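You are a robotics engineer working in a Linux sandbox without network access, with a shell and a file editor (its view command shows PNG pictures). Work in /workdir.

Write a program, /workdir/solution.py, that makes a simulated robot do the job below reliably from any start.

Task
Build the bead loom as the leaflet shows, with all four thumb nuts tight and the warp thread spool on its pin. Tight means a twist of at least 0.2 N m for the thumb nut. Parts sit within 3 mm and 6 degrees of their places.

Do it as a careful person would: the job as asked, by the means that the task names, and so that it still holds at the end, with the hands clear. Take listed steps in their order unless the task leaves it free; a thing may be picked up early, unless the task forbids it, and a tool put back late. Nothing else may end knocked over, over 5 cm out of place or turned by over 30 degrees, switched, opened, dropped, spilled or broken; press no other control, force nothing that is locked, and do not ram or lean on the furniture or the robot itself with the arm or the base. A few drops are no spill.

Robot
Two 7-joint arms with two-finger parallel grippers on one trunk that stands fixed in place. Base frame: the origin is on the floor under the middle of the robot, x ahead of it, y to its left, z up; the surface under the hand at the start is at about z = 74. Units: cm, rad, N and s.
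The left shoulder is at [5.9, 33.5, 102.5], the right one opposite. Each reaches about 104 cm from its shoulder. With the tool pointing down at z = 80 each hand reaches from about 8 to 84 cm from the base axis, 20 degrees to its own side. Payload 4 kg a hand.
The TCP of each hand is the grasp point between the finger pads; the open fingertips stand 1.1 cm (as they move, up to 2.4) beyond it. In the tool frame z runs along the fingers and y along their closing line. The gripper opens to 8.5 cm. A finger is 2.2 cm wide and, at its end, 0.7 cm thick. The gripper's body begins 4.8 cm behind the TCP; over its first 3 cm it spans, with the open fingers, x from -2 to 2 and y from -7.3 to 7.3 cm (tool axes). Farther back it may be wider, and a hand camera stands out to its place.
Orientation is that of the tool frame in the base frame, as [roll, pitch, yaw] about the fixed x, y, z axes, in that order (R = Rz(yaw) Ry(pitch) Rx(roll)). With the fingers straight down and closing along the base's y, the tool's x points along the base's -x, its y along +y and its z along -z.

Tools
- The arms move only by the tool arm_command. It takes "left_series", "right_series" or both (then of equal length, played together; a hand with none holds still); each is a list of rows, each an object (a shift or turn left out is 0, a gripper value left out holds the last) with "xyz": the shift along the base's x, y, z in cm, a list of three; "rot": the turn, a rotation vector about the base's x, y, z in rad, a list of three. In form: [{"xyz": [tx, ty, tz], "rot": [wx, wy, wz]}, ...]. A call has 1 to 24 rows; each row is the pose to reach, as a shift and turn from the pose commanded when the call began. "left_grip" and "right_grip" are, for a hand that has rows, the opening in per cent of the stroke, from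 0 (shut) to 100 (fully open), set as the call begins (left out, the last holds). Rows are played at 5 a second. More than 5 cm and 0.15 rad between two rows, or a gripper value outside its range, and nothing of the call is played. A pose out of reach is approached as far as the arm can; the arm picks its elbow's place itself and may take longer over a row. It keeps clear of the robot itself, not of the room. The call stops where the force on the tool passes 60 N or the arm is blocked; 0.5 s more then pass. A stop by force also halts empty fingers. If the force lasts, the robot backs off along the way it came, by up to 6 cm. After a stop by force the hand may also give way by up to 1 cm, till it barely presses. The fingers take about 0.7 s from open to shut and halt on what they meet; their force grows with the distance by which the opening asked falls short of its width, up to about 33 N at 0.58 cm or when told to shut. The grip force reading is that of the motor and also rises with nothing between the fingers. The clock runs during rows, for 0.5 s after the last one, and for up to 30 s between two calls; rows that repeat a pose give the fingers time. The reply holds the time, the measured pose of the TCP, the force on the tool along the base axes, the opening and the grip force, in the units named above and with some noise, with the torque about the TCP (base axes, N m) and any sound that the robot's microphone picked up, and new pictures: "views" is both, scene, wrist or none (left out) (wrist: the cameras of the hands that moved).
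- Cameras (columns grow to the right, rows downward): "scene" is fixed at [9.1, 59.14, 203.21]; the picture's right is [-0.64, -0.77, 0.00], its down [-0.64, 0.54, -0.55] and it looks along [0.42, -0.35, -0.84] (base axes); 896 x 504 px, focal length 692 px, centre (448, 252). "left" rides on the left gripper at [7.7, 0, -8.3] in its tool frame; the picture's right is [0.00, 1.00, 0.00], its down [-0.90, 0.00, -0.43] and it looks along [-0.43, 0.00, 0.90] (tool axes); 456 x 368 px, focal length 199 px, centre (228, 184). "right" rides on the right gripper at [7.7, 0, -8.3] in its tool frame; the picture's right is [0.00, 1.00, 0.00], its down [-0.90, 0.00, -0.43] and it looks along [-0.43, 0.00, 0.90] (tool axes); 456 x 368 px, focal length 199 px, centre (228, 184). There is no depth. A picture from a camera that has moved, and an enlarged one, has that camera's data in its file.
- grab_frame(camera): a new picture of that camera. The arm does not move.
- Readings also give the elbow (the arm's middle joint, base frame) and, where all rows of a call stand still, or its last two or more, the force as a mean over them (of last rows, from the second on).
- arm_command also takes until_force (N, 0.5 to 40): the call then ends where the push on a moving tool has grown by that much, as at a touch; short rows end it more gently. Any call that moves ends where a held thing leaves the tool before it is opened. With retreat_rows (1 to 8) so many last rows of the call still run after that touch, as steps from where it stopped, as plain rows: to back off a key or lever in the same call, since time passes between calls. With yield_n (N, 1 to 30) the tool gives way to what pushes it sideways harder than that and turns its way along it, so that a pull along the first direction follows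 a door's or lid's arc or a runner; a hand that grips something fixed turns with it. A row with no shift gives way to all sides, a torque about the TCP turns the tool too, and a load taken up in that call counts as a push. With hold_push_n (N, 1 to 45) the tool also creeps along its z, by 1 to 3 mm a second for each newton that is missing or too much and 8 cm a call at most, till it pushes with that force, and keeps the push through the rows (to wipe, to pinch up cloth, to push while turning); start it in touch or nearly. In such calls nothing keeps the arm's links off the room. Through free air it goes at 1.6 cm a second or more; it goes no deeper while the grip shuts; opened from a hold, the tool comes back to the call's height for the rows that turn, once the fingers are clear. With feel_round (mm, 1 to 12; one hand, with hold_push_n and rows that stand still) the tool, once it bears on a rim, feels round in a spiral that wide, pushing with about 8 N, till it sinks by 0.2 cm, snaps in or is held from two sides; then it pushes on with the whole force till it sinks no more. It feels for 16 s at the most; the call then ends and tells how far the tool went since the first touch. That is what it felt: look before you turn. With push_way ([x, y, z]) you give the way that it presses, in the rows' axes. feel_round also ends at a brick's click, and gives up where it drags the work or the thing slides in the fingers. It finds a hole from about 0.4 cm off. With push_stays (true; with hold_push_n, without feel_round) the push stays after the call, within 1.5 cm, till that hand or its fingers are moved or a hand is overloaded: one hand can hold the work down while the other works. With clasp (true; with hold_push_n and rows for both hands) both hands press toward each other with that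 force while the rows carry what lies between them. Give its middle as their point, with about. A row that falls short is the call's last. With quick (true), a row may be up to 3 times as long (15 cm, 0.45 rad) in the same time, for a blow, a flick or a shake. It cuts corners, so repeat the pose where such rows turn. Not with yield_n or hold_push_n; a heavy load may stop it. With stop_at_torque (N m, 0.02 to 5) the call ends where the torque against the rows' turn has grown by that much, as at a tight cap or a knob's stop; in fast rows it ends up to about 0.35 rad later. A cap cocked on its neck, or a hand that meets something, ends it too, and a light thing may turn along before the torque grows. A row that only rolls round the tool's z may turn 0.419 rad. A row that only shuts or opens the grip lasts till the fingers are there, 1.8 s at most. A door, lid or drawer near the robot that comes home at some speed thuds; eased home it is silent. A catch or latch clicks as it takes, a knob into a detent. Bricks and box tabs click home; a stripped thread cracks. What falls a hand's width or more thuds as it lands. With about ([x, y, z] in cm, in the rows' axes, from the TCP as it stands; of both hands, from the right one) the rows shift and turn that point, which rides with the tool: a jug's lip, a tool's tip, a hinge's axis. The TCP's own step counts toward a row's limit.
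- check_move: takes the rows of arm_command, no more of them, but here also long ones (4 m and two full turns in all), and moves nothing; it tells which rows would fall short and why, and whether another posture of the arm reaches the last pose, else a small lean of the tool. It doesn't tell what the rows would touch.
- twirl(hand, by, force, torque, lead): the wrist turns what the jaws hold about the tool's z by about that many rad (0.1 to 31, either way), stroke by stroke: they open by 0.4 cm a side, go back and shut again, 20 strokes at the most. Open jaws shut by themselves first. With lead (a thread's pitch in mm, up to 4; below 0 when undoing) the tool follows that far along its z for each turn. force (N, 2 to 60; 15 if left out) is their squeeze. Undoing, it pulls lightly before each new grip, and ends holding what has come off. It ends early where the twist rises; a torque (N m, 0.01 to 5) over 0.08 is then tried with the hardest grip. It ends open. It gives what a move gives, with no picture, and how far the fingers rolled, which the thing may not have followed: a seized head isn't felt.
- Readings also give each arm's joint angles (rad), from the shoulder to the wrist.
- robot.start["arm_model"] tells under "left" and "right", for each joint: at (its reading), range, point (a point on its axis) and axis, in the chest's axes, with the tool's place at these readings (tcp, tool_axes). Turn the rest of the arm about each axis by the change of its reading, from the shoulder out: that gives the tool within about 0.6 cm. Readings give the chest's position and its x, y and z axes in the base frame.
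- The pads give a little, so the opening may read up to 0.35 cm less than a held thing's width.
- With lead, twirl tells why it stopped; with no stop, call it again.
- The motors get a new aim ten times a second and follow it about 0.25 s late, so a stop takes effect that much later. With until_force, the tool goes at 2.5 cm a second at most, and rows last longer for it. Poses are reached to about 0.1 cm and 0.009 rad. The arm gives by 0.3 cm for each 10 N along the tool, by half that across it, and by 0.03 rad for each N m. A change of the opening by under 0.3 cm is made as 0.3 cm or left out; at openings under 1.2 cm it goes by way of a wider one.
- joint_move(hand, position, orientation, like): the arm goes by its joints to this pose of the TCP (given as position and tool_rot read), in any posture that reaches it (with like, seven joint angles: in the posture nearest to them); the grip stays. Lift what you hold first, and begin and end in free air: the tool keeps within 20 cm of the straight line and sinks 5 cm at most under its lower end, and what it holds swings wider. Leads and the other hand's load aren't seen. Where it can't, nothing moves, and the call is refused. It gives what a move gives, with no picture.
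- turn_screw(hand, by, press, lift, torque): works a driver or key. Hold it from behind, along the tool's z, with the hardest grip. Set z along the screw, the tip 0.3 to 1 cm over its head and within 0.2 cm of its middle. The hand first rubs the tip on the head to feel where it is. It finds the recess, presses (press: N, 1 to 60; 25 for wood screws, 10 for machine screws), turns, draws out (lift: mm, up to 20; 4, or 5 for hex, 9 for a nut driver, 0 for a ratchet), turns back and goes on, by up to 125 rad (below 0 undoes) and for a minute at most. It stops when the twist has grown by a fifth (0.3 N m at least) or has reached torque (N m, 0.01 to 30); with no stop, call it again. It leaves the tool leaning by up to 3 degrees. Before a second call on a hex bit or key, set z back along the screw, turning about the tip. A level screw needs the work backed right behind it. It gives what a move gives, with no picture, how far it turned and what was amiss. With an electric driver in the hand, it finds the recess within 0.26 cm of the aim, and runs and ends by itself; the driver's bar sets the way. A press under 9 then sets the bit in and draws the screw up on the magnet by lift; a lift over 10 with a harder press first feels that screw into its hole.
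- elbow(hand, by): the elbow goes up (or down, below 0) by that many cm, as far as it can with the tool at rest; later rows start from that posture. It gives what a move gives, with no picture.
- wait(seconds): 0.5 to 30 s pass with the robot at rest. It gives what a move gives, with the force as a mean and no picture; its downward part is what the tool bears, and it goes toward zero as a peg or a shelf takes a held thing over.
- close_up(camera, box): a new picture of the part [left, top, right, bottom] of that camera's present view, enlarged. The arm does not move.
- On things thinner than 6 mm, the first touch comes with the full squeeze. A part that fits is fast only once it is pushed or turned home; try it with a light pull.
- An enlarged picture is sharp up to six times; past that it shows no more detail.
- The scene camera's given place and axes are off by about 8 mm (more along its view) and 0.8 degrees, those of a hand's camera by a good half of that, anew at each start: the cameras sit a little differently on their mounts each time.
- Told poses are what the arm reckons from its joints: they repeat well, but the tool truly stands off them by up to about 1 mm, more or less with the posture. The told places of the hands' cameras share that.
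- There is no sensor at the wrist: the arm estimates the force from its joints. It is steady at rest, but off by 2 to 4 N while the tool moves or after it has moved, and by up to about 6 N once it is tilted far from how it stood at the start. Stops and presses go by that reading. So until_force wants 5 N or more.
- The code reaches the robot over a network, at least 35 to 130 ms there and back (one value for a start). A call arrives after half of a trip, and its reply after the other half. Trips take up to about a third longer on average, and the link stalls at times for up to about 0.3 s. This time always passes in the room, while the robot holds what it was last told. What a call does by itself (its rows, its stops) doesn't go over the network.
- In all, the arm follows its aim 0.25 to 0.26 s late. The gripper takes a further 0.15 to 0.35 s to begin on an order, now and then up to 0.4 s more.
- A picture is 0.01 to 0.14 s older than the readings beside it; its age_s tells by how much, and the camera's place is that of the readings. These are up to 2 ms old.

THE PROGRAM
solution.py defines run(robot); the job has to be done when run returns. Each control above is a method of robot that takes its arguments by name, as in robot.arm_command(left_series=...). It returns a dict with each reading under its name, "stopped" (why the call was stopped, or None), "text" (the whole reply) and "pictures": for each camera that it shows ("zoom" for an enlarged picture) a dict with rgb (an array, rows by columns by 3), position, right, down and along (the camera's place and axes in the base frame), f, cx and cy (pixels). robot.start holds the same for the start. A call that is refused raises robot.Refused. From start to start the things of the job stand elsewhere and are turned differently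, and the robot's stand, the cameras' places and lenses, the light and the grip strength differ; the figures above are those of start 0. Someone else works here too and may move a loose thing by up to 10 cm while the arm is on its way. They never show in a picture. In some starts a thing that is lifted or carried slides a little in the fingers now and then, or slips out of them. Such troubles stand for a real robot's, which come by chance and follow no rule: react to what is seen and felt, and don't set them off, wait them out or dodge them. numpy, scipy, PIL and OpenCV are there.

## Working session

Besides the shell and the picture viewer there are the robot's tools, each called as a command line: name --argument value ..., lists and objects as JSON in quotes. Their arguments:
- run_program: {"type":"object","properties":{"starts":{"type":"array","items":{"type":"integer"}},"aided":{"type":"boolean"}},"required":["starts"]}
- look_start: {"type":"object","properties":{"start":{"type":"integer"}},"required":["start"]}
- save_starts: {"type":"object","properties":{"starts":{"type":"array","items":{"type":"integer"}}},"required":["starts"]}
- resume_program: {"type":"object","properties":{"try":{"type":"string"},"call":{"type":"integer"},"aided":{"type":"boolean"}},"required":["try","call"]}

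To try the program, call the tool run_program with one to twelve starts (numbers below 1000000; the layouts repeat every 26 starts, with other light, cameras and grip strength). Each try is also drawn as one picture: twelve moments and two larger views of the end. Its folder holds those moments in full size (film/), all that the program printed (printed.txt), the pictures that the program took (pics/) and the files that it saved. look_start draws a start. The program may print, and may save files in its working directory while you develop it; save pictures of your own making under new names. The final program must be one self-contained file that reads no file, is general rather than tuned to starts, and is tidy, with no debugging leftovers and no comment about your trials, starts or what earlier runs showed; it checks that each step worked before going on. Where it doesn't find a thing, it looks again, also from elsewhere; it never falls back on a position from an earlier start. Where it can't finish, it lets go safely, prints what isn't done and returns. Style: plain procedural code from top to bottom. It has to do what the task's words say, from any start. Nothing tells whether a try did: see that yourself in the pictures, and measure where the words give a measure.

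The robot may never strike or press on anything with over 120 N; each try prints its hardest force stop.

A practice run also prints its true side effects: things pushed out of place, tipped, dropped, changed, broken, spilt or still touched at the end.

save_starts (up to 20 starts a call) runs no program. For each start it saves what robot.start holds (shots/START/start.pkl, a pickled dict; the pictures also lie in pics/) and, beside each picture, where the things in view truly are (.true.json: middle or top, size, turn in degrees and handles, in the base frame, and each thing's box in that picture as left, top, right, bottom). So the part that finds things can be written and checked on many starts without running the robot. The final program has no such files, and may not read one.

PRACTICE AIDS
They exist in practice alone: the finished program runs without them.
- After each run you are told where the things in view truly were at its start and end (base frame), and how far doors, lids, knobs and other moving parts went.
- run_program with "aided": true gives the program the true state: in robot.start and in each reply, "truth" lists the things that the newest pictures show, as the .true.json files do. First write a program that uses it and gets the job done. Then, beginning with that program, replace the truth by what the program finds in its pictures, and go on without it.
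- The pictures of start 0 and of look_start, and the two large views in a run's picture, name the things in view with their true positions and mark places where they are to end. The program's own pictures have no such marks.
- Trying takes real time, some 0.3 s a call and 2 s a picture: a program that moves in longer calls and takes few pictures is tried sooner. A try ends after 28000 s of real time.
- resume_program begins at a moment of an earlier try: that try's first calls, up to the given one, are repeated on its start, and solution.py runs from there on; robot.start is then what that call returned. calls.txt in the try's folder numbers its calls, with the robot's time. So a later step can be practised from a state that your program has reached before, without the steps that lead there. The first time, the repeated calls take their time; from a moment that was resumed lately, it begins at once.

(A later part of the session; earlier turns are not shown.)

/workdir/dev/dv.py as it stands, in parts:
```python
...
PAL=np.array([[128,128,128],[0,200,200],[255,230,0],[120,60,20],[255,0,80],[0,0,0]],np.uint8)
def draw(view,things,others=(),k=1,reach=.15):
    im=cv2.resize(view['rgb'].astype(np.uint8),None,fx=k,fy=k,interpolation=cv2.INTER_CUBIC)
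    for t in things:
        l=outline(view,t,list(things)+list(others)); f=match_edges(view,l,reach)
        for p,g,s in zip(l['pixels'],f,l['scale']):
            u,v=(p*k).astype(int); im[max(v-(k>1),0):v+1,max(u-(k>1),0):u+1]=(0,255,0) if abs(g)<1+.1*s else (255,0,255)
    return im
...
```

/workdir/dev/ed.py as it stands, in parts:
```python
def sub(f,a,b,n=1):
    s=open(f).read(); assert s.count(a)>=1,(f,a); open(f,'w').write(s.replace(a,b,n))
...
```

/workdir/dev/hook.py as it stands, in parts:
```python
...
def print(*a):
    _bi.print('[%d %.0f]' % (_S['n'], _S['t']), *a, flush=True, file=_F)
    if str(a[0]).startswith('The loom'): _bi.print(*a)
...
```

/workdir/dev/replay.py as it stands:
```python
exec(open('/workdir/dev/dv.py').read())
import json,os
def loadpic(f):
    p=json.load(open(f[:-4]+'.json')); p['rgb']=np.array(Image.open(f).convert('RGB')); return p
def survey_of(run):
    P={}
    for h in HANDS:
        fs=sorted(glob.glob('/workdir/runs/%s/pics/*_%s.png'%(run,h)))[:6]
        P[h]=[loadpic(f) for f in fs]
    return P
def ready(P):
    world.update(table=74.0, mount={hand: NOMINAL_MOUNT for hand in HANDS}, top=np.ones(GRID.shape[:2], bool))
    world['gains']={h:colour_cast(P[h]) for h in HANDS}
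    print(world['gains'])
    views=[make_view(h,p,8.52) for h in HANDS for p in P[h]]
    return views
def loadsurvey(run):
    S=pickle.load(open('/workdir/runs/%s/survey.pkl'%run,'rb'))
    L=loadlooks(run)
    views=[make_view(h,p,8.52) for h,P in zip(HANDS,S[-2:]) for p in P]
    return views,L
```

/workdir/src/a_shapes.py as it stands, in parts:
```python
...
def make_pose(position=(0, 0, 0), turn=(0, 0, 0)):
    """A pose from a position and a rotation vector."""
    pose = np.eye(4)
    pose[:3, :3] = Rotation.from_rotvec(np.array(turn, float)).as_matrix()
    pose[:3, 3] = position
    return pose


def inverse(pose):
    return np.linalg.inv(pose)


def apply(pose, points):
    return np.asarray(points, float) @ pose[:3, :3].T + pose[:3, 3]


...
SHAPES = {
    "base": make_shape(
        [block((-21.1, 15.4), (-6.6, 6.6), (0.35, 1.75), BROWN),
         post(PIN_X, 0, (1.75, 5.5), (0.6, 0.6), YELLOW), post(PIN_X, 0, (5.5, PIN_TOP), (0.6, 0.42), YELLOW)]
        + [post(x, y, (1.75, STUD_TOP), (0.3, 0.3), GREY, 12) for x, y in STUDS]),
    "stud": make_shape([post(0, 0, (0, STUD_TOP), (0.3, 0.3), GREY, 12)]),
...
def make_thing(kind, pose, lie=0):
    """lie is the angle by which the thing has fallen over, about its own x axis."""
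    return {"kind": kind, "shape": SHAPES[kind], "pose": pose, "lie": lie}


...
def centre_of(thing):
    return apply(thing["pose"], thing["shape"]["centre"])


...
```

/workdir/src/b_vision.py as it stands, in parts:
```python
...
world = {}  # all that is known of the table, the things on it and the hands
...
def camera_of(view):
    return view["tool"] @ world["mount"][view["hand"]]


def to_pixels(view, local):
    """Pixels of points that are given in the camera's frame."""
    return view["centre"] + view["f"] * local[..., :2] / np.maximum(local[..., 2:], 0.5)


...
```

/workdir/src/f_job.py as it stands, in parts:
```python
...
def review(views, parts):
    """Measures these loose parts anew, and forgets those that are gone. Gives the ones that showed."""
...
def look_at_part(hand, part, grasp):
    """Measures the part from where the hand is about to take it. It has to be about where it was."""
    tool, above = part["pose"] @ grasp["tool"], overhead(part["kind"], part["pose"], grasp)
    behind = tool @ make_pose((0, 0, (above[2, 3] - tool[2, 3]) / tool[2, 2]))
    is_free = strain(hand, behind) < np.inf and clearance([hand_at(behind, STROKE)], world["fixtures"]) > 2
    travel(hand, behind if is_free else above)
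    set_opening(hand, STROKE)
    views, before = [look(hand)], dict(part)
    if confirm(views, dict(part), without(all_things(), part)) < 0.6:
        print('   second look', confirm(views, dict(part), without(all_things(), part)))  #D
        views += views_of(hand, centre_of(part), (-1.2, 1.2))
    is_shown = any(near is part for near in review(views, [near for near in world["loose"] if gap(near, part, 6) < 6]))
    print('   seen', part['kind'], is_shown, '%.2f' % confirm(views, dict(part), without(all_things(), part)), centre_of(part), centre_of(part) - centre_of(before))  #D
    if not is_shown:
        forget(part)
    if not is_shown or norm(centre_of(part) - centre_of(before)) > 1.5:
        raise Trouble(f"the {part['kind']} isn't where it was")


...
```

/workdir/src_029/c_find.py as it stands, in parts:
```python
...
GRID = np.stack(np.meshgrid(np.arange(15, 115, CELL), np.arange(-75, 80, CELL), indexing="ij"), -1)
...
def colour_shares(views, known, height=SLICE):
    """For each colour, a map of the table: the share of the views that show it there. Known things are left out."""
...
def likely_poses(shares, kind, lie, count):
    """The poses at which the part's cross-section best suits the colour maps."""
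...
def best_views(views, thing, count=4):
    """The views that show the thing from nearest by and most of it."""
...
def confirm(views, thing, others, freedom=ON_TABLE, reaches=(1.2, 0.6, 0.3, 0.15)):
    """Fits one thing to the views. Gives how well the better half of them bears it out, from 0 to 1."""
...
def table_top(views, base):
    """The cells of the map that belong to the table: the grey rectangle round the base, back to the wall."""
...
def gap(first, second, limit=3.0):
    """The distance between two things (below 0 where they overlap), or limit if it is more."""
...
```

```bash
cd /workdir && cat > /tmp/e.py <<'E'
exec(open('/workdir/dev/ed.py').read())
sub(A,'''    """lie is the angle by which the thing has fallen over, about its own x axis."""
    return {"kind": kind, "shape": SHAPES[kind], "pose": pose, "lie": lie}''','''    """lie is the angle by which the thing has fallen over, about its own x axis; score is how well it has shown."""
    return {"kind": kind, "shape": SHAPES[kind], "pose": pose, "lie": lie, "score": 1}''')
sub(F,'''    is_shown = any(near is part for near in review(views, [near for near in world["loose"] if gap(near, part, 6) < 6]))
''','''    shown = review(views, [near for near in world["loose"] if gap(near, part, 6) < 6])
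    is_shown = any(near is part for near in shown)
''')
E
python3 /tmp/e.py && python3 dev/build.py && sed -n '/^def look_at_part/,/^def look_holding/p' src/f_job.py
```

```text
2041 lines
def look_at_part(hand, part, grasp):
    """Measures the part from where the hand is about to take it. It has to be about where it was."""
    tool, above = part["pose"] @ grasp["tool"], overhead(part["kind"], part["pose"], grasp)
    behind = tool @ make_pose((0, 0, (above[2, 3] - tool[2, 3]) / tool[2, 2]))
    is_free = strain(hand, behind) < np.inf and clearance([hand_at(behind, STROKE)], world["fixtures"]) > 2
    travel(hand, behind if is_free else above)
    set_opening(hand, STROKE)
    views, before = [look(hand)], dict(part)
    if confirm(views, dict(part), without(all_things(), part)) < 0.6:
        print('   second look', confirm(views, dict(part), without(all_things(), part)))  #D
        views += views_of(hand, centre_of(part), (-1.2, 1.2))
    shown = review(views, [near for near in world["loose"] if gap(near, part, 6) < 6])
    is_shown = any(near is part for near in shown)
    print('   seen', part['kind'], is_shown, '%.2f' % confirm(views, dict(part), without(all_things(), part)), centre_of(part), centre_of(part) - centre_of(before))  #D
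    if not is_shown:
        forget(part)
    if not is_shown or norm(centre_of(part) - centre_of(before)) > 1.5:
        raise Trouble(f"the {part['kind']} isn't where it was")


def close_on(hand, kind, pose, grasp, opening):
    """Comes down on the thing and grips it. False if the hand meets something on the way or doesn't get hold of it."""
    arm, tool = arms[hand], pose @ grasp["tool"]
    travel(hand, overhead(kind, pose, grasp))
    set_opening(hand, opening)
    if press(hand, tool, 9, 0.5) and norm(arm["tool"][:3, 3] - tool[:3, 3]) > 0.3:
        print('   met something', (arm['tool'] - tool)[:3, 3], arm['force'])  #D
        return False
    set_opening(hand, 0)
    print('   grip', hand, kind, arm['width'], (inverse(tool) @ arm['tool'])[:3, 3], turn_of(inverse(tool) @ arm['tool']), arm['joints'])  #D
    if grasp["least"] < arm["width"] < grasp["width"] + (0.3 if grasp["square"] else 1.5):
        return True
    set_opening(hand, opening)
    return False


def is_held_askew(hand, part):
    """Whether the shut fingers show the part farther along its length than it should be."""
    view, others = look(hand), without(all_things(), part)
    scores = {x: confirm([view], dict(part, pose=part["pose"] @ make_pose((x, 0, 0))), others, reaches=(0.6, 0.3))
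              for x in range(-10, 11)}
    print('   askew %.2f' % (max(scores.values()) - scores[0]), '%.2f' % scores[0], max(scores, key=scores.get))  #D
    return max(scores, key=scores.get) not in (-1, 0, 1) and max(scores.values()) > scores[0] + 0.15


def take(plan):
    hand, part, grasp = plan["hand"], plan["part"], plan["grasp"]
    arm, kind = arms[hand], part["kind"]
    part["pose"] = plan["take"]["pose"]
    take_turn(hand)
    if not is_stray(part):
        look_at_part(hand, part, grasp)
    opening = free_opening(part["pose"], grasp, without(all_things(), part), TAKE_MARGINS)
    if opening is None:
        raise Trouble(f"there is no room to take the {kind}")
    if not close_on(hand, kind, part["pose"], grasp, opening):
        forget(part)
        raise Trouble(f"the fingers didn't get hold of the {kind}")
    if kind not in ROUND and grasp["square"] and is_held_askew(hand, part):
        set_opening(hand, opening)
        forget(part)
        raise Trouble(f"the fingers have got the {kind} by the wrong spot")
    # Shutting the jaws has centred the part between them; the rest of the arm's miss stays.
    miss = inverse(arm["tool"]) @ part["pose"] @ grasp["tool"]
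    arm.update(held=part, grasp=grasp, source={"pose": part["pose"], "opening": opening, "lie": part["lie"]},
               in_hand=make_pose(miss[:3, 3] * (1, 0, 1), turn_of(miss) * (0, 1, 0)) @ inverse(grasp["tool"]))
    world["loose"] = without(world["loose"], part)
    rise(hand)


def look_holding(hand):
```

run_program --starts '[1028,1016,1029,1030,1031,1032,1033,1034,1035,1036,1037,1038]' --aided true

```text
start 1028: the program ran to its end; ended at 2133 s after 609 calls; force stops 0; side effects: none; picture: runs/032_start1028/film.png
truly, at the start (base frame, cm): loom base middle [63.8, 11.8, 77.9], turned -86.0 degrees; loom side middle [58.1, 47.2, 76.0], turned 180.0 degrees; loom top rail middle [60.2, 33.5, 74.6], turned 0.0 degrees; warp roller middle [78.2, 18.9, 75.3], turned -155.0 degrees; spring bridge middle [48.0, -11.0, 75.7], turned -11.0 degrees; loom side middle [63.3, 59.2, 76.0], turned 154.0 degrees; loom top rail middle [73.6, 41.5, 74.6], turned -5.0 degrees; warp roller middle [71.6, -29.7, 75.3], turned -13.0 degrees; spring bridge middle [48.0, 3.4, 75.7], turned 49.0 degrees; warp thread spool middle [58.6, -21.4, 76.6], turned 111.0 degrees; thumb nut middle [45.7, 17.3, 74.8], turned -83.0 degrees; thumb nut middle [48.2, 21.9, 74.8], turned 97.0 degrees; thumb nut middle [49.1, 27.9, 74.8], turned 166.0 degrees; thumb nut middle [59.9, -12.1, 74.8], turned -154.0 degrees
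truly, at the end (base frame, cm): loom base middle [63.6, 11.7, 77.9], turned -86.0 degrees; loom side middle [68.0, 14.8, 77.8], turned 94.0 degrees; loom top rail middle [59.0, 14.1, 80.4], turned -86.0 degrees; warp roller middle [62.7, 26.9, 79.3], turned -86.0 degrees; spring bridge middle [62.9, 23.6, 80.3], turned 94.0 degrees; loom side middle [59.1, 14.2, 77.8], turned 94.0 degrees; loom top rail middle [68.0, 14.7, 80.4], turned -87.0 degrees; warp roller middle [64.4, 2.0, 79.3], turned -86.0 degrees; spring bridge middle [64.1, 5.3, 80.3], turned 94.0 degrees; warp thread spool middle [64.7, -3.5, 78.4], turned 143.0 degrees; thumb nut middle [59.3, 9.7, 81.8], turned 2.0 degrees; thumb nut middle [68.2, 10.2, 81.8], turned 176.0 degrees; thumb nut middle [67.7, 19.2, 81.8], turned -116.0 degrees; thumb nut middle [58.7, 18.6, 81.8], turned -39.0 degrees
The loom is built.

start 1016: the program ran to its end; ended at 2305 s after 635 calls; force stops 0; side effects: none; picture: runs/032_start1016/film.png
truly, at the start (base frame, cm): loom base middle [66.7, 5.7, 77.9], turned -90.0 degrees; loom side middle [68.8, 40.8, 76.0], turned 4.0 degrees; loom top rail middle [69.2, 28.6, 74.6], turned 5.0 degrees; warp roller middle [78.3, -9.5, 75.3], turned 162.0 degrees; spring bridge middle [63.4, -22.4, 75.7], turned -45.0 degrees; loom side middle [67.4, 51.9, 76.0], turned -173.0 degrees; loom top rail middle [70.7, 34.3, 74.6], turned 179.0 degrees; warp roller middle [79.8, 12.3, 75.3], turned -152.0 degrees; spring bridge middle [52.2, -29.5, 75.7], turned -155.0 degrees; warp thread spool middle [69.0, -38.6, 76.6], turned 75.0 degrees; thumb nut middle [48.7, -13.3, 74.8], turned -115.0 degrees; thumb nut middle [51.1, 9.3, 74.8], turned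 115.0 degrees; thumb nut middle [49.2, 15.6, 74.8], turned -63.0 degrees; thumb nut middle [50.6, -4.1, 74.8], turned 68.0 degrees
truly, at the end (base frame, cm): loom base middle [64.6, 6.0, 77.9], turned -92.0 degrees; loom side middle [69.3, 8.5, 77.8], turned -93.0 degrees; loom top rail middle [69.3, 8.5, 80.4], turned -92.0 degrees; warp roller middle [64.4, -3.8, 79.3], turned 87.0 degrees; spring bridge middle [64.4, -0.5, 80.3], turned -93.0 degrees; loom side middle [60.2, 9.0, 77.8], turned 88.0 degrees; loom top rail middle [60.2, 9.0, 80.4], turned 88.0 degrees; warp roller middle [65.3, 21.2, 79.3], turned -92.0 degrees; spring bridge middle [65.2, 17.9, 80.3], turned -93.0 degrees; warp thread spool middle [64.0, -9.3, 78.4], turned 104.0 degrees; thumb nut middle [60.0, 4.4, 81.8], turned -20.0 degrees; thumb nut middle [69.4, 13.0, 81.8], turned -167.0 degrees; thumb nut middle [69.0, 4.0, 81.8], turned 27.0 degrees; thumb nut middle [60.4, 13.4, 81.8], turned 172.0 degrees
The loom is built.

start 1029: the program ran to its end; ended at 2479 s after 980 calls; force stops 0; side effects: none; picture: runs/032_start1029/film.png
truly, at the start (base frame, cm): loom base middle [63.5, -0.3, 77.9], turned -103.0 degrees; loom side middle [57.3, 53.7, 76.0], turned 161.0 degrees; loom top rail middle [58.7, 23.6, 74.6], turned -4.0 degrees; warp roller middle [79.4, -30.3, 75.3], turned 80.0 degrees; spring bridge middle [54.0, -23.9, 75.7], turned 87.0 degrees; loom side middle [57.5, 42.7, 76.0], turned 2.0 degrees; loom top rail middle [66.4, 35.7, 74.6], turned -9.0 degrees; warp roller middle [65.3, -29.8, 75.3], turned -174.0 degrees; spring bridge middle [48.7, -39.0, 75.7], turned 40.0 degrees; warp thread spool middle [57.4, -40.4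, 76.6], turned -106.0 degrees; thumb nut middle [48.5, 7.8, 74.8], turned 61.0 degrees; thumb nut middle [59.5, 28.7, 74.8], turned 172.0 degrees; thumb nut middle [46.7, -5.7, 74.8], turned 179.0 degrees; thumb nut middle [46.1, -15.0, 74.8], turned -118.0 degrees
truly, at the end (base frame, cm): loom base middle [63.4, -0.3, 77.9], turned -103.0 degrees; loom side middle [59.7, 3.5, 77.8], turned 77.0 degrees; loom top rail middle [68.5, 1.4, 80.4], turned -103.0 degrees; warp roller middle [61.3, -9.7, 79.3], turned 77.0 degrees; spring bridge middle [66.3, 11.4, 80.3], turned 77.0 degrees; loom side middle [68.5, 1.4, 77.8], turned -103.0 degrees; loom top rail middle [59.7, 3.5, 80.4], turned -103.0 degrees; warp roller middle [67.0, 14.7, 79.3], turned -103.0 degrees; spring bridge middle [62.0, -6.5, 80.3], turned 77.0 degrees; warp thread spool middle [57.4, -40.4, 76.6], turned -106.0 degrees; thumb nut middle [69.4, 5.8, 81.8], turned 153.0 degrees; thumb nut middle [59.5, 28.7, 74.8], turned 172.0 degrees; thumb nut middle [67.4, -3.0, 81.8], turned -105.0 degrees; thumb nut middle [60.7, 7.8, 81.8], turned -1.0 degrees
The loom isn't finished: a nut couldn't be fitted; a nut isn't fitted; a spool isn't fitted.

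start 1030: the program ran to its end; ended at 2350 s after 721 calls; force stops 0; side effects: none; picture: runs/032_start1030/film.png
truly, at the start (base frame, cm): loom base middle [59.2, -0.1, 77.9], turned 92.0 degrees; loom side middle [56.1, 35.6, 76.0], turned 9.0 degrees; loom top rail middle [63.7, 24.4, 74.6], turned 3.0 degrees; warp roller middle [72.2, -8.2, 75.3], turned 159.0 degrees; spring bridge middle [47.7, -41.1, 75.7], turned 6.0 degrees; loom side middle [58.9, 45.2, 76.0], turned -164.0 degrees; loom top rail middle [60.2, 28.7, 74.6], turned 0.0 degrees; warp roller middle [71.4, -40.1, 75.3], turned -98.0 degrees; spring bridge middle [59.0, -28.1, 75.7], turned -59.0 degrees; warp thread spool middle [43.2, -31.1, 76.6], turned -73.0 degrees; thumb nut middle [79.2, 9.5, 74.8], turned 115.0 degrees; thumb nut middle [47.5, 14.3, 74.8], turned -45.0 degrees; thumb nut middle [46.3, -4.9, 74.8], turned -114.0 degrees; thumb nut middle [69.8, -24.1, 74.8], turned 123.0 degrees
truly, at the end (base frame, cm): loom base middle [59.3, -0.1, 77.9], turned 92.0 degrees; loom side middle [64.0, -2.7, 77.8], turned -88.0 degrees; loom top rail middle [64.0, -2.8, 80.4], turned -88.0 degrees; warp roller middle [59.2, 9.6, 79.3], turned 92.0 degrees; spring bridge middle [59.2, 6.2, 80.3], turned 92.0 degrees; loom side middle [55.0, -3.1, 77.8], turned 92.0 degrees; loom top rail middle [55.0, -3.1, 80.4], turned -88.0 degrees; warp roller middle [60.1, -15.4, 79.3], turned -88.0 degrees; spring bridge middle [59.9, -12.1, 80.3], turned -88.0 degrees; warp thread spool middle [58.8, 15.1, 78.4], turned -102.0 degrees; thumb nut middle [54.7, 1.5, 81.8], turned 156.0 degrees; thumb nut middle [63.7, 1.8, 81.8], turned 34.0 degrees; thumb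 nut middle [64.0, -7.2, 81.8], turned -43.0 degrees; thumb nut middle [55.1, -7.5, 81.8], turned -135.0 degrees
The loom is built.

start 1031: the program ran to its end; ended at 1673 s after 482 calls; force stops 0; side effects: none; picture: runs/032_start1031/film.png
truly, at the start (base frame, cm): loom base middle [67.6, 11.7, 77.9], turned -80.0 degrees; loom side middle [68.8, 45.2, 76.0], turned -172.0 degrees; loom top rail middle [65.2, 33.5, 74.6], turned 0.0 degrees; warp roller middle [80.3, -13.4, 75.3], turned -83.0 degrees; spring bridge middle [50.9, -25.6, 75.7], turned -61.0 degrees; loom side middle [62.8, 59.9, 76.0], turned 36.0 degrees; loom top rail middle [68.9, 37.6, 74.6], turned -2.0 degrees; warp roller middle [63.9, -19.5, 75.3], turned -147.0 degrees; spring bridge middle [79.6, -25.2, 75.7], turned 87.0 degrees; warp thread spool middle [64.4, -33.5, 76.6], turned 111.0 degrees; thumb nut middle [48.0, 12.0, 74.8], turned 83.0 degrees; thumb nut middle [54.8, 10.5, 74.8], turned 174.0 degrees; thumb nut middle [50.3, -4.2, 74.8], turned -147.0 degrees; thumb nut middle [49.9, -10.9, 74.8], turned -160.0 degrees
truly, at the end (base frame, cm): loom base middle [67.9, 11.9, 77.9], turned -81.0 degrees; loom side middle [71.9, 15.4, 77.8], turned 99.0 degrees; loom top rail middle [72.0, 15.4, 80.4], turned -81.0 degrees; warp roller middle [65.7, 27.1, 79.3], turned 99.0 degrees; spring bridge middle [66.2, 23.8, 80.3], turned -81.0 degrees; loom side middle [63.1, 14.0, 77.8], turned -81.0 degrees; loom top rail middle [63.0, 13.9, 80.4], turned -81.0 degrees; warp roller middle [69.6, 2.4, 79.3], turned -81.0 degrees; spring bridge middle [69.0, 5.6, 80.3], turned 99.0 degrees; warp thread spool middle [70.3, -3.1, 78.4], turned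 130.0 degrees; thumb nut middle [71.2, 19.8, 81.8], turned -177.0 degrees; thumb nut middle [72.6, 10.9, 81.8], turned -86.0 degrees; thumb nut middle [63.7, 9.5, 81.8], turned -42.0 degrees; thumb nut middle [62.3, 18.4, 81.8], turned -47.0 degrees
The loom is built.

start 1032: the program ran to its end; ended at 1599 s after 463 calls; force stops 0; side effects: none; picture: runs/032_start1032/film.png
truly, at the start (base frame, cm): loom base middle [62.5, 1.3, 77.9], turned -89.0 degrees; loom side middle [68.3, 37.9, 76.0], turned -4.0 degrees; loom top rail middle [70.8, 23.6, 74.6], turned 4.0 degrees; warp roller middle [79.2, -2.1, 75.3], turned 158.0 degrees; spring bridge middle [68.4, -49.0, 75.7], turned 54.0 degrees; loom side middle [68.9, 51.8, 76.0], turned -1.0 degrees; loom top rail middle [70.8, 31.1, 74.6], turned -171.0 degrees; warp roller middle [79.7, -31.2, 75.3], turned 13.0 degrees; spring bridge middle [53.4, -39.5, 75.7], turned -25.0 degrees; warp thread spool middle [61.7, -29.1, 76.6], turned 123.0 degrees; thumb nut middle [48.5, 18.8, 74.8], turned 71.0 degrees; thumb nut middle [50.4, -5.7, 74.8], turned 140.0 degrees; thumb nut middle [74.2, 9.8, 74.8], turned 84.0 degrees; thumb nut middle [50.4, -13.9, 74.8], turned 173.0 degrees
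truly, at the end (base frame, cm): loom base middle [62.6, 1.6, 77.9], turned -89.0 degrees; loom side middle [67.1, 4.5, 77.8], turned -89.0 degrees; loom top rail middle [67.1, 4.5, 80.4], turned -89.0 degrees; warp roller middle [62.8, -8.0, 79.3], turned 91.0 degrees; spring bridge middle [62.5, 13.7, 80.3], turned 91.0 degrees; loom side middle [58.1, 4.4, 77.8], turned -89.0 degrees; loom top rail middle [58.1, 4.4, 80.4], turned 90.0 degrees; warp roller middle [62.6, 17.0, 79.3], turned 91.0 degrees; spring bridge middle [62.7, -4.7, 80.3], turned -89.0 degrees; warp thread spool middle [62.8, -13.5, 78.4], turned 141.0 degrees; thumb nut middle [67.0, 9.0, 81.8], turned 123.0 degrees; thumb nut middle [67.1, 0.0, 81.8], turned -153.0 degrees; thumb nut middle [58.0, 8.8, 81.8], turned 150.0 degrees; thumb nut middle [58.1, -0.2, 81.8], turned -96.0 degrees
The loom is built.

start 1033: the program ran to its end; ended at 2313 s after 673 calls; force stops 0; side effects: none; picture: runs/032_start1033/film.png
truly, at the start (base frame, cm): loom base middle [57.4, -0.9, 77.9], turned -86.0 degrees; loom side middle [60.5, 34.6, 76.0], turned -178.0 degrees; loom top rail middle [58.4, 22.9, 74.6], turned 2.0 degrees; warp roller middle [71.7, -13.3, 75.3], turned -157.0 degrees; spring bridge middle [62.9, -32.7, 75.7], turned -22.0 degrees; loom side middle [60.5, 45.6, 76.0], turned 11.0 degrees; loom top rail middle [57.5, 28.8, 74.6], turned 8.0 degrees; warp roller middle [49.9, -31.2, 75.3], turned -94.0 degrees; spring bridge middle [45.7, -41.2, 75.7], turned -38.0 degrees; warp thread spool middle [40.4, -8.3, 76.6], turned 129.0 degrees; thumb nut middle [40.4, -16.1, 74.8], turned -82.0 degrees; thumb nut middle [45.8, -0.2, 74.8], turned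 145.0 degrees; thumb nut middle [74.6, -23.8, 74.8], turned 108.0 degrees; thumb nut middle [45.2, 9.4, 74.8], turned -105.0 degrees
truly, at the end (base frame, cm): loom base middle [57.4, -0.6, 77.9], turned -86.0 degrees; loom side middle [61.7, 2.5, 77.8], turned 94.0 degrees; loom top rail middle [61.8, 2.4, 80.4], turned -86.0 degrees; warp roller middle [56.2, 14.7, 79.3], turned -86.0 degrees; spring bridge middle [57.8, -6.9, 80.3], turned -86.0 degrees; loom side middle [52.7, 1.9, 77.8], turned -86.0 degrees; loom top rail middle [52.8, 1.9, 80.4], turned -86.0 degrees; warp roller middle [58.0, -10.2, 79.3], turned -86.0 degrees; spring bridge middle [56.5, 11.4, 80.3], turned -86.0 degrees; warp thread spool middle [58.6, -15.7, 78.4], turned 88.0 degrees; thumb nut middle [53.0, -2.7, 81.8], turned 12.0 degrees; thumb nut middle [62.0, -2.0, 81.8], turned -159.0 degrees; thumb nut middle [52.4, 6.3, 81.8], turned -137.0 degrees; thumb nut middle [61.4, 7.0, 81.8], turned -27.0 degrees
The loom is built.

start 1034: the program ran to its end; ended at 1887 s after 576 calls; force stops 0; side effects: none; picture: runs/032_start1034/film.png
truly, at the start (base frame, cm): loom base middle [59.6, 12.7, 77.9], turned -88.0 degrees; loom side middle [58.2, 43.6, 76.0], turned 5.0 degrees; loom top rail middle [58.9, 34.7, 74.6], turned 0.0 degrees; warp roller middle [79.7, -8.3, 75.3], turned 147.0 degrees; spring bridge middle [46.2, -8.9, 75.7], turned 42.0 degrees; loom side middle [56.6, 54.5, 76.0], turned -7.0 degrees; loom top rail middle [60.2, 38.7, 74.6], turned 0.0 degrees; warp roller middle [60.4, -15.0, 75.3], turned -128.0 degrees; spring bridge middle [58.2, -28.3, 75.7], turned -114.0 degrees; warp thread spool middle [76.6, -21.9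, 76.6], turned -16.0 degrees; thumb nut middle [71.3, 27.7, 74.8], turned 42.0 degrees; thumb nut middle [73.3, 20.6, 74.8], turned -98.0 degrees; thumb nut middle [47.1, -20.2, 74.8], turned -174.0 degrees; thumb nut middle [48.4, 2.0, 74.8], turned 40.0 degrees
truly, at the end (base frame, cm): loom base middle [59.3, 13.2, 77.9], turned -88.0 degrees; loom side middle [63.8, 16.1, 77.8], turned -89.0 degrees; loom top rail middle [63.7, 16.1, 80.4], turned -88.0 degrees; warp roller middle [59.0, 28.5, 79.3], turned 92.0 degrees; spring bridge middle [59.5, 6.7, 80.3], turned 92.0 degrees; loom side middle [54.8, 15.8, 77.8], turned -88.0 degrees; loom top rail middle [54.7, 15.8, 80.4], turned -88.0 degrees; warp roller middle [59.6, 3.5, 79.3], turned -88.0 degrees; spring bridge middle [58.9, 25.1, 80.3], turned -88.0 degrees; warp thread spool middle [59.8, -2.0, 78.4], turned 10.0 degrees; thumb nut middle [63.9, 11.5, 81.8], turned 112.0 degrees; thumb nut middle [54.6, 20.3, 81.8], turned -9.0 degrees; thumb nut middle [54.9, 11.3, 81.8], turned -60.0 degrees; thumb nut middle [63.6, 20.5, 81.8], turned 147.0 degrees
The loom is built.

start 1035: the program ran to its end; ended at 2136 s after 702 calls; force stops 0; side effects: none; picture: runs/032_start1035/film.png
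truly, at the start (base frame, cm): loom base middle [73.2, 5.8, 77.9], turned 98.0 degrees; loom side middle [73.1, 56.5, 76.0], turned -167.0 degrees; loom top rail middle [60.9, 27.4, 74.6], turned 1.0 degrees; warp roller middle [64.4, -17.9, 75.3], turned -84.0 degrees; spring bridge middle [68.3, -26.5, 75.7], turned -105.0 degrees; loom side middle [80.1, 41.1, 76.0], turned 174.0 degrees; loom top rail middle [62.3, 34.1, 74.6], turned 9.0 degrees; warp roller middle [87.4, -24.8, 75.3], turned -125.0 degrees; spring bridge middle [50.2, 1.6, 75.7], turned -32.0 degrees; warp thread spool middle [58.6, -29.1, 76.6], turned -111.0 degrees; thumb nut middle [53.1, 23.4, 74.8], turned -95.0 degrees; thumb nut middle [57.9, 43.4, 74.8], turned 104.0 degrees; thumb nut middle [57.8, 6.8, 74.8], turned -134.0 degrees; thumb nut middle [56.3, 16.2, 74.8], turned -14.0 degrees
truly, at the end (base frame, cm): loom base middle [61.2, 4.2, 77.9], turned 107.0 degrees; loom side middle [66.4, 2.8, 77.8], turned 107.0 degrees; loom top rail middle [66.4, 2.8, 80.4], turned -73.0 degrees; warp roller middle [58.4, 13.5, 79.3], turned -73.0 degrees; spring bridge middle [64.8, -7.3, 80.3], turned -73.0 degrees; loom side middle [57.8, 0.2, 77.8], turned 107.0 degrees; loom top rail middle [57.8, 0.2, 80.4], turned -73.0 degrees; warp roller middle [65.9, -10.5, 79.3], turned -73.0 degrees; spring bridge middle [59.4, 10.3, 80.3], turned 107.0 degrees; warp thread spool middle [56.8, 18.7, 78.4], turned -46.0 degrees; thumb nut middle [65.0, 7.2, 81.8], turned -20.0 degrees; thumb nut middle [56.4, 4.5, 81.8], turned 155.0 degrees; thumb nut middle [67.7, -1.4, 81.8], turned -41.0 degrees; thumb nut middle [59.1, -4.1, 81.8], turned 23.0 degrees
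The loom is built.

start 1036: the program ran to its end; ended at 2438 s after 690 calls; force stops 0; side effects: none; picture: runs/032_start1036/film.png
truly, at the start (base frame, cm): loom base middle [76.3, 2.9, 77.9], turned 84.0 degrees; loom side middle [65.5, 42.4, 76.0], turned -8.0 degrees; loom top rail middle [68.7, 26.4, 74.6], turned 9.0 degrees; warp roller middle [77.6, -19.5, 75.3], turned -92.0 degrees; spring bridge middle [53.2, -20.5, 75.7], turned 101.0 degrees; loom side middle [63.3, 56.1, 76.0], turned -150.0 degrees; loom top rail middle [70.6, 33.9, 74.6], turned -8.0 degrees; warp roller middle [76.4, -32.1, 75.3], turned 85.0 degrees; spring bridge middle [70.2, -44.2, 75.7], turned 130.0 degrees; warp thread spool middle [48.0, 0.8, 76.6], turned -56.0 degrees; thumb nut middle [60.7, -5.5, 74.8], turned -125.0 degrees; thumb nut middle [59.1, 7.2, 74.8], turned 44.0 degrees; thumb nut middle [58.2, 19.4, 74.8], turned 49.0 degrees; thumb nut middle [52.8, 7.8, 74.8], turned 50.0 degrees
truly, at the end (base frame, cm): loom base middle [65.0, 3.4, 77.9], turned 92.0 degrees; loom side middle [69.7, 0.8, 77.8], turned -88.0 degrees; loom top rail middle [69.7, 0.9, 80.4], turned -88.0 degrees; warp roller middle [64.8, 13.1, 79.3], turned -87.0 degrees; spring bridge middle [65.7, -8.6, 80.3], turned 92.0 degrees; loom side middle [60.7, 0.4, 77.8], turned 92.0 degrees; loom top rail middle [60.7, 0.4, 80.4], turned -88.0 degrees; warp roller middle [65.8, -11.9, 79.3], turned 93.0 degrees; spring bridge middle [64.9, 9.8, 80.3], turned 92.0 degrees; warp thread spool middle [64.4, 18.6, 78.4], turned -40.0 degrees; thumb nut middle [69.8, -3.6, 81.8], turned -40.0 degrees; thumb nut middle [60.8, -4.0, 81.8], turned 117.0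 degrees; thumb nut middle [60.4, 5.0, 81.8], turned 99.0 degrees; thumb nut middle [69.4, 5.4, 81.8], turned 139.0 degrees
The loom is built.

start 1037: the program ran to its end; ended at 2230 s after 633 calls; force stops 0; side effects: none; picture: runs/032_start1037/film.png
truly, at the start (base frame, cm): loom base middle [66.7, 10.7, 77.9], turned -90.0 degrees; loom side middle [75.1, 44.0, 76.0], turned -174.0 degrees; loom top rail middle [64.9, 34.0, 74.6], turned 0.0 degrees; warp roller middle [84.8, 9.2, 75.3], turned 11.0 degrees; spring bridge middle [51.6, -4.4, 75.7], turned -97.0 degrees; loom side middle [60.9, 50.8, 76.0], turned 6.0 degrees; loom top rail middle [63.3, 38.5, 74.6], turned 0.0 degrees; warp roller middle [57.4, -20.0, 75.3], turned 1.0 degrees; spring bridge middle [67.9, -33.2, 75.7], turned 99.0 degrees; warp thread spool middle [87.5, -13.3, 76.6], turned 168.0 degrees; thumb nut middle [55.2, 3.6, 74.8], turned 155.0 degrees; thumb nut middle [53.8, 16.5, 74.8], turned -124.0 degrees; thumb nut middle [55.2, -9.1, 74.8], turned -22.0 degrees; thumb nut middle [49.2, -19.9, 74.8], turned 108.0 degrees
truly, at the end (base frame, cm): loom base middle [67.0, 10.9, 77.9], turned -90.0 degrees; loom side middle [71.5, 13.7, 77.8], turned 90.0 degrees; loom top rail middle [71.5, 13.8, 80.4], turned -90.0 degrees; warp roller middle [66.9, 1.2, 79.3], turned -90.0 degrees; spring bridge middle [66.9, 22.9, 80.3], turned -90.0 degrees; loom side middle [62.5, 13.7, 77.8], turned -90.0 degrees; loom top rail middle [62.5, 13.7, 80.4], turned -90.0 degrees; warp roller middle [66.8, 26.2, 79.3], turned 90.0 degrees; spring bridge middle [67.0, 4.5, 80.3], turned 90.0 degrees; warp thread spool middle [67.0, -4.3, 78.4],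 turned -144.0 degrees; thumb nut middle [71.5, 9.2, 81.8], turned -109.0 degrees; thumb nut middle [71.5, 18.2, 81.8], turned -27.0 degrees; thumb nut middle [62.5, 18.2, 81.8], turned 88.0 degrees; thumb nut middle [62.5, 9.2, 81.8], turned -136.0 degrees
The loom is built.

start 1038: the program ran to its end; ended at 1636 s after 467 calls; force stops 0; side effects: none; picture: runs/032_start1038/film.png
truly, at the start (base frame, cm): loom base middle [56.7, 10.7, 77.9], turned -90.0 degrees; loom side middle [53.8, 48.8, 76.0], turned -3.0 degrees; loom top rail middle [57.8, 34.5, 74.6], turned 4.0 degrees; warp roller middle [71.1, -31.9, 75.3], turned 69.0 degrees; spring bridge middle [42.3, -22.1, 75.7], turned -122.0 degrees; loom side middle [67.5, 59.1, 76.0], turned 168.0 degrees; loom top rail middle [62.5, 42.4, 74.6], turned 7.0 degrees; warp roller middle [66.1, -20.4, 75.3], turned -117.0 degrees; spring bridge middle [44.7, -8.8, 75.7], turned -179.0 degrees; warp thread spool middle [53.6, -34.4, 76.6], turned -83.0 degrees; thumb nut middle [38.0, 9.4, 74.8], turned -79.0 degrees; thumb nut middle [69.0, 2.3, 74.8], turned 158.0 degrees; thumb nut middle [44.1, 17.1, 74.8], turned 122.0 degrees; thumb nut middle [49.9, -15.3, 74.8], turned 64.0 degrees; loom leaflet middle [88.5, 9.4, 87.3], turned -85.0 degrees
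truly, at the end (base frame, cm): loom base middle [56.8, 11.0, 77.9], turned -91.0 degrees; loom side middle [61.3, 13.8, 77.8], turned -91.0 degrees; loom top rail middle [61.3, 13.7, 80.4], turned -91.0 degrees; warp roller middle [56.7, 1.3, 79.3], turned 89.0 degrees; spring bridge middle [56.7, 4.6, 80.3], turned -91.0 degrees; loom side middle [52.4, 13.9, 77.8], turned 89.0 degrees; loom top rail middle [52.4, 13.8, 80.4], turned -91.0 degrees; warp roller middle [57.1, 26.4, 79.3], turned -91.0 degrees; spring bridge middle [57.0, 23.0, 80.3], turned -91.0 degrees; warp thread spool middle [56.5, -4.3, 78.4], turned -46.0 degrees; thumb nut middle [61.3, 9.2, 81.8], turned 22.0 degrees; thumb nut middle [52.3, 9.3, 81.8], turned -115.0 degrees; thumb nut middle [61.4, 18.2, 81.8], turned -147.0 degrees; thumb nut middle [52.4, 18.3, 81.8], turned 178.0 degrees
The loom is built.
```

```bash
cd /workdir; for d in runs/032*; do echo "== $d $(tail -1 $d/log.txt)"; grep -h "Trying again\|While clearing\|SLID\|SOUND\|stays where" $d/log.txt | sed 's/^\[[0-9 ]*\] *//' | cut -c1-100 | sort | uniq -c; done; head -6 runs/032_start1029/log.txt | cut -c1-400; tail -32 runs/032_start1029/log.txt | cut -c1-200; grep -h askew runs/032*/log.txt | awk '{print $4}' | sort -n | uniq -c | tail
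```

```text
== runs/032_start1016 [635 2305] cpu 51
== runs/032_start1028 [609 2133] cpu 61
      1 Trying again: the roller has slipped out of the fingers.
      1 Trying again: the side has slipped out of the fingers.
== runs/032_start1029 [980 2479] cpu 156
== runs/032_start1030 [721 2350] cpu 72
      1 SOUND ['heard: thud']
      1 Trying again: the nut has slipped out of the fingers.
      1 Trying again: the rail has slipped out of the fingers.
== runs/032_start1031 [482 1673] cpu 51
      1 Trying again: the right arm didn't get to where it was sent.
== runs/032_start1032 [463 1599] cpu 48
== runs/032_start1033 [673 2313] cpu 71
      1 Trying again: the side has slipped out of the fingers.
      1 Trying again: the spool has slipped out of the fingers.
== runs/032_start1034 [576 1887] cpu 52
      1 Trying again: the bridge doesn't go in.
      1 Trying again: the roller has slipped out of the fingers.
== runs/032_start1035 [702 2136] cpu 69
      1 Trying again: the fingers didn't get hold of the nut.
== runs/032_start1036 [690 2438] cpu 51
== runs/032_start1037 [633 2230] cpu 53
      1 Trying again: the bridge has slipped out of the fingers.
      1 Trying again: the fingers didn't get hold of the roller.
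== runs/032_start1038 [467 1636] cpu 46
[24 56]    base (np.float64(0.981730264178041), array([0.985, 0.972, 0.983, 0.98 ]), array([63.388, -0.378, 78.075]), np.float64(1.3452564878618711))
[24 56] leaflet 0.85
[24 56]    found [('side', 0.97), ('side', 0.91), ('rail', 0.98), ('rail', 0.96), ('roller', 0.97), ('roller', 0.94), ('bridge', 0.93), ('bridge', 0.81), ('spool', 0.63), ('nut', 0.88), ('nut', 0.78), ('nut', 0.68)] [82. -5.]
[33 101] mount left [ 7.699 -0.006 -8.277] [ 0.223  0.093 -0.968] [ 0.003  0.    -0.002]
[43 126] mount right [ 7.657  0.021 -8.288] [ 0.095 -0.341  0.024] [-0.006  0.006  0.002]
[43 126] fit side left cost 0.00 [57.435 42.693 76.   ] -> [68.445  1.408] 3.4000000000000004 2.6
[481 1444]    loom 0.87 0.87 0.87 [-0.003 -0.023] 0.0001 [0.007 0.005]
[493 1467]    strays nut [(array([61.9, -9.9, 77.2]), 0.097), (array([61.1,  7.1, 82.8]), 0.096)]
[517 1516]    loom 0.87 0.87 0.87 [0.009 0.017] -0.0002 [0.007 0.005]
[527 1536]    strays nut [(array([ 61.8, -11.1,  79.6]), 0.111), (array([60.2, -9.9, 80.7]), 0.103)]
[551 1585]    loom 0.87 0.87 0.87 [-0.015 -0.006] 0.0005 [0.008 0.005]
[563 1609]    strays nut [(array([60.3, -9. , 77.1]), 0.171), (array([60.7, -9.5, 76.5]), 0.164)]
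[587 1658]    loom 0.87 0.88 0.87 [0.005 0.011] 0.0002 [0.007 0.005]
[597 1678]    strays nut [(array([60. , -8.5, 82.2]), 0.095), (array([59.7, -8.2, 81.4]), 0.094)]
[621 1729]    loom 0.89 0.89 0.89 [ 0.004 -0.017] -0.0008 [0.007 0.005]
[631 1749]    strays nut [(array([60.5, -9.7, 81. ]), 0.074), (array([ 61.5, -11. ,  79.7]), 0.073)]
[655 1802]    loom 0.86 0.86 0.86 [0.    0.003] 0.0005 [0.007 0.005]
[667 1826]    strays nut [(array([59.4, -7.4, 80.1]), 0.095), (array([60.1, -9.7, 76.3]), 0.091)]
[691 1878]    loom 0.87 0.87 0.87 [0.002 0.003] -0.0001 [0.007 0.005]
[703 1902]    strays nut [(array([68.4, -3.2, 76.5]), 0.124), (array([68.2, -3.6, 77.3]), 0.096)]
[727 1952]    loom 0.88 0.88 0.88 [-0.    -0.002] 0.0003 [0.008 0.005]
[737 1972]    strays nut [(array([ 62.4, -11.2,  78.1]), 0.172), (array([ 61.8, -11. ,  77.9]), 0.166)]
[761 2021]    loom 0.87 0.88 0.87 [-0.023 -0.006] -0.0002 [0.007 0.005]
[771 2042]    strays nut [(array([ 64.1, -11.3,  76.4]), 0.122), (array([ 63.2, -11. ,  77.4]), 0.118)]
[795 2092]    loom 0.86 0.86 0.86 [0.025 0.01 ] -0.0001 [0.007 0.005]
[805 2112]    strays nut [(array([61.1,  7.3, 82.3]), 0.078), (array([60.5, -9.9, 80.6]), 0.07)]
[829 2162]    loom 0.87 0.87 0.87 [-0.008 -0.001] 0.0003 [0.008 0.005]
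[839 2182]    strays nut [(array([59.8, -8.6, 81.4]), 0.08), (array([61.2, -9. , 80.8]), 0.075)]
[863 2232]    loom 0.87 0.87 0.87 [-0.001 -0.001] -0.0003 [0.008 0.005]
[873 2252]    strays nut [(array([58.8, -9.2, 76.3]), 0.126), (array([59.9, -8.4, 81.4]), 0.084)]
[897 2303]    loom 0.89 0.88 0.89 [ 0.005 -0.017] -0.0006 [0.008 0.005]
[907 2324]    strays nut [(array([59.4, -9.1, 77.1]), 0.107), (array([59.4, -9.1, 76.5]), 0.104)]
[931 2374]    loom 0.88 0.88 0.88 [-0.006  0.013] 0.0007 [0.007 0.005]
[941 2396]    strays nut [(array([58.7, -8.9, 77.1]), 0.134), (array([ 63.6, -11.7,  77.9]), 0.133)]
[965 2445]    loom 0.89 0.88 0.89 [0.    0.002] -0.0001 [0.008 0.005]
[977 2470]    strays nut [(array([ 63.4, -10. ,  76.4]), 0.142), (array([ 63.3, -10. ,  77.1]), 0.134)]
[980 2479] The loom isn't finished: a nut couldn't be fitted; a nut isn't fitted; a spool isn't fitted.
[980 2479] cpu 156
     93 0.00
      9 0.01
      2 0.02
      2 0.03
```

```bash
cd /workdir && cat > /tmp/v1.py <<'E'
exec(open('/workdir/dev/replay.py').read())
views,L=loadsurvey('032_start1029')
base=L[0]['T'][0]
world['top']=table_top(views,base)
g=GRID[world['top']]; print(g.min(0),g.max(0))
ls=[l for l in L if 493<l['n']<=517]; vs=[l['view'] for l in ls]; T=ls[-1]['T']
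sh=colour_shares(vs,T)
for p in likely_poses(sh,'nut',0,10):
    t=make_thing('nut',p); print(p[:3,3],confirm(vs,t,T),t['support'])
t=make_thing('nut',make_pose((59.5,28.7,74))); print(confirm(vs,t,T),t['support'],t['pose'][:3,3])
ims=[]
for v in best_views(vs,t,4):
    p=to_pixels(v,apply(inverse(camera_of(v)),centre_of(t))).astype(int)*4
    a=draw(v,[t],k=4); b=cv2.resize(PAL[v['classes']],None,fx=4,fy=4,interpolation=cv2.INTER_NEAREST)
    ims+=[np.pad(x,((100,100),(100,100),(0,0)))[p[1]:p[1]+200,p[0]:p[0]+200] for x in (a,b)]
top=np.hstack(ims)
m=(np.einsum('cij,ck->ijk',sh,PAL[:5].astype(float))*(0.5+0.5*world['top'][...,None])).astype(np.uint8)[::-1,::-1]
out=np.zeros((600,1600,3),np.uint8); out[:200]=top; out[200:,:m.shape[1]]=m
out[200:568,640:1096]=vs[0]['rgb']; out[200:568,1100:1556]=PAL[vs[0]['classes']]
Image.fromarray(out).save('/tmp/a.png')
E
python3 /tmp/v1.py
```

```text
[ 39.75 -59.  ] [114.75  61.  ]
[59.5  28.75 74.  ] 0.0490504785967755 [0.062 0.147 0.091 0.   ]
0.1623494565867622 [0.138 0.52  0.117 0.   ] [59.541 28.023 74.   ]
```

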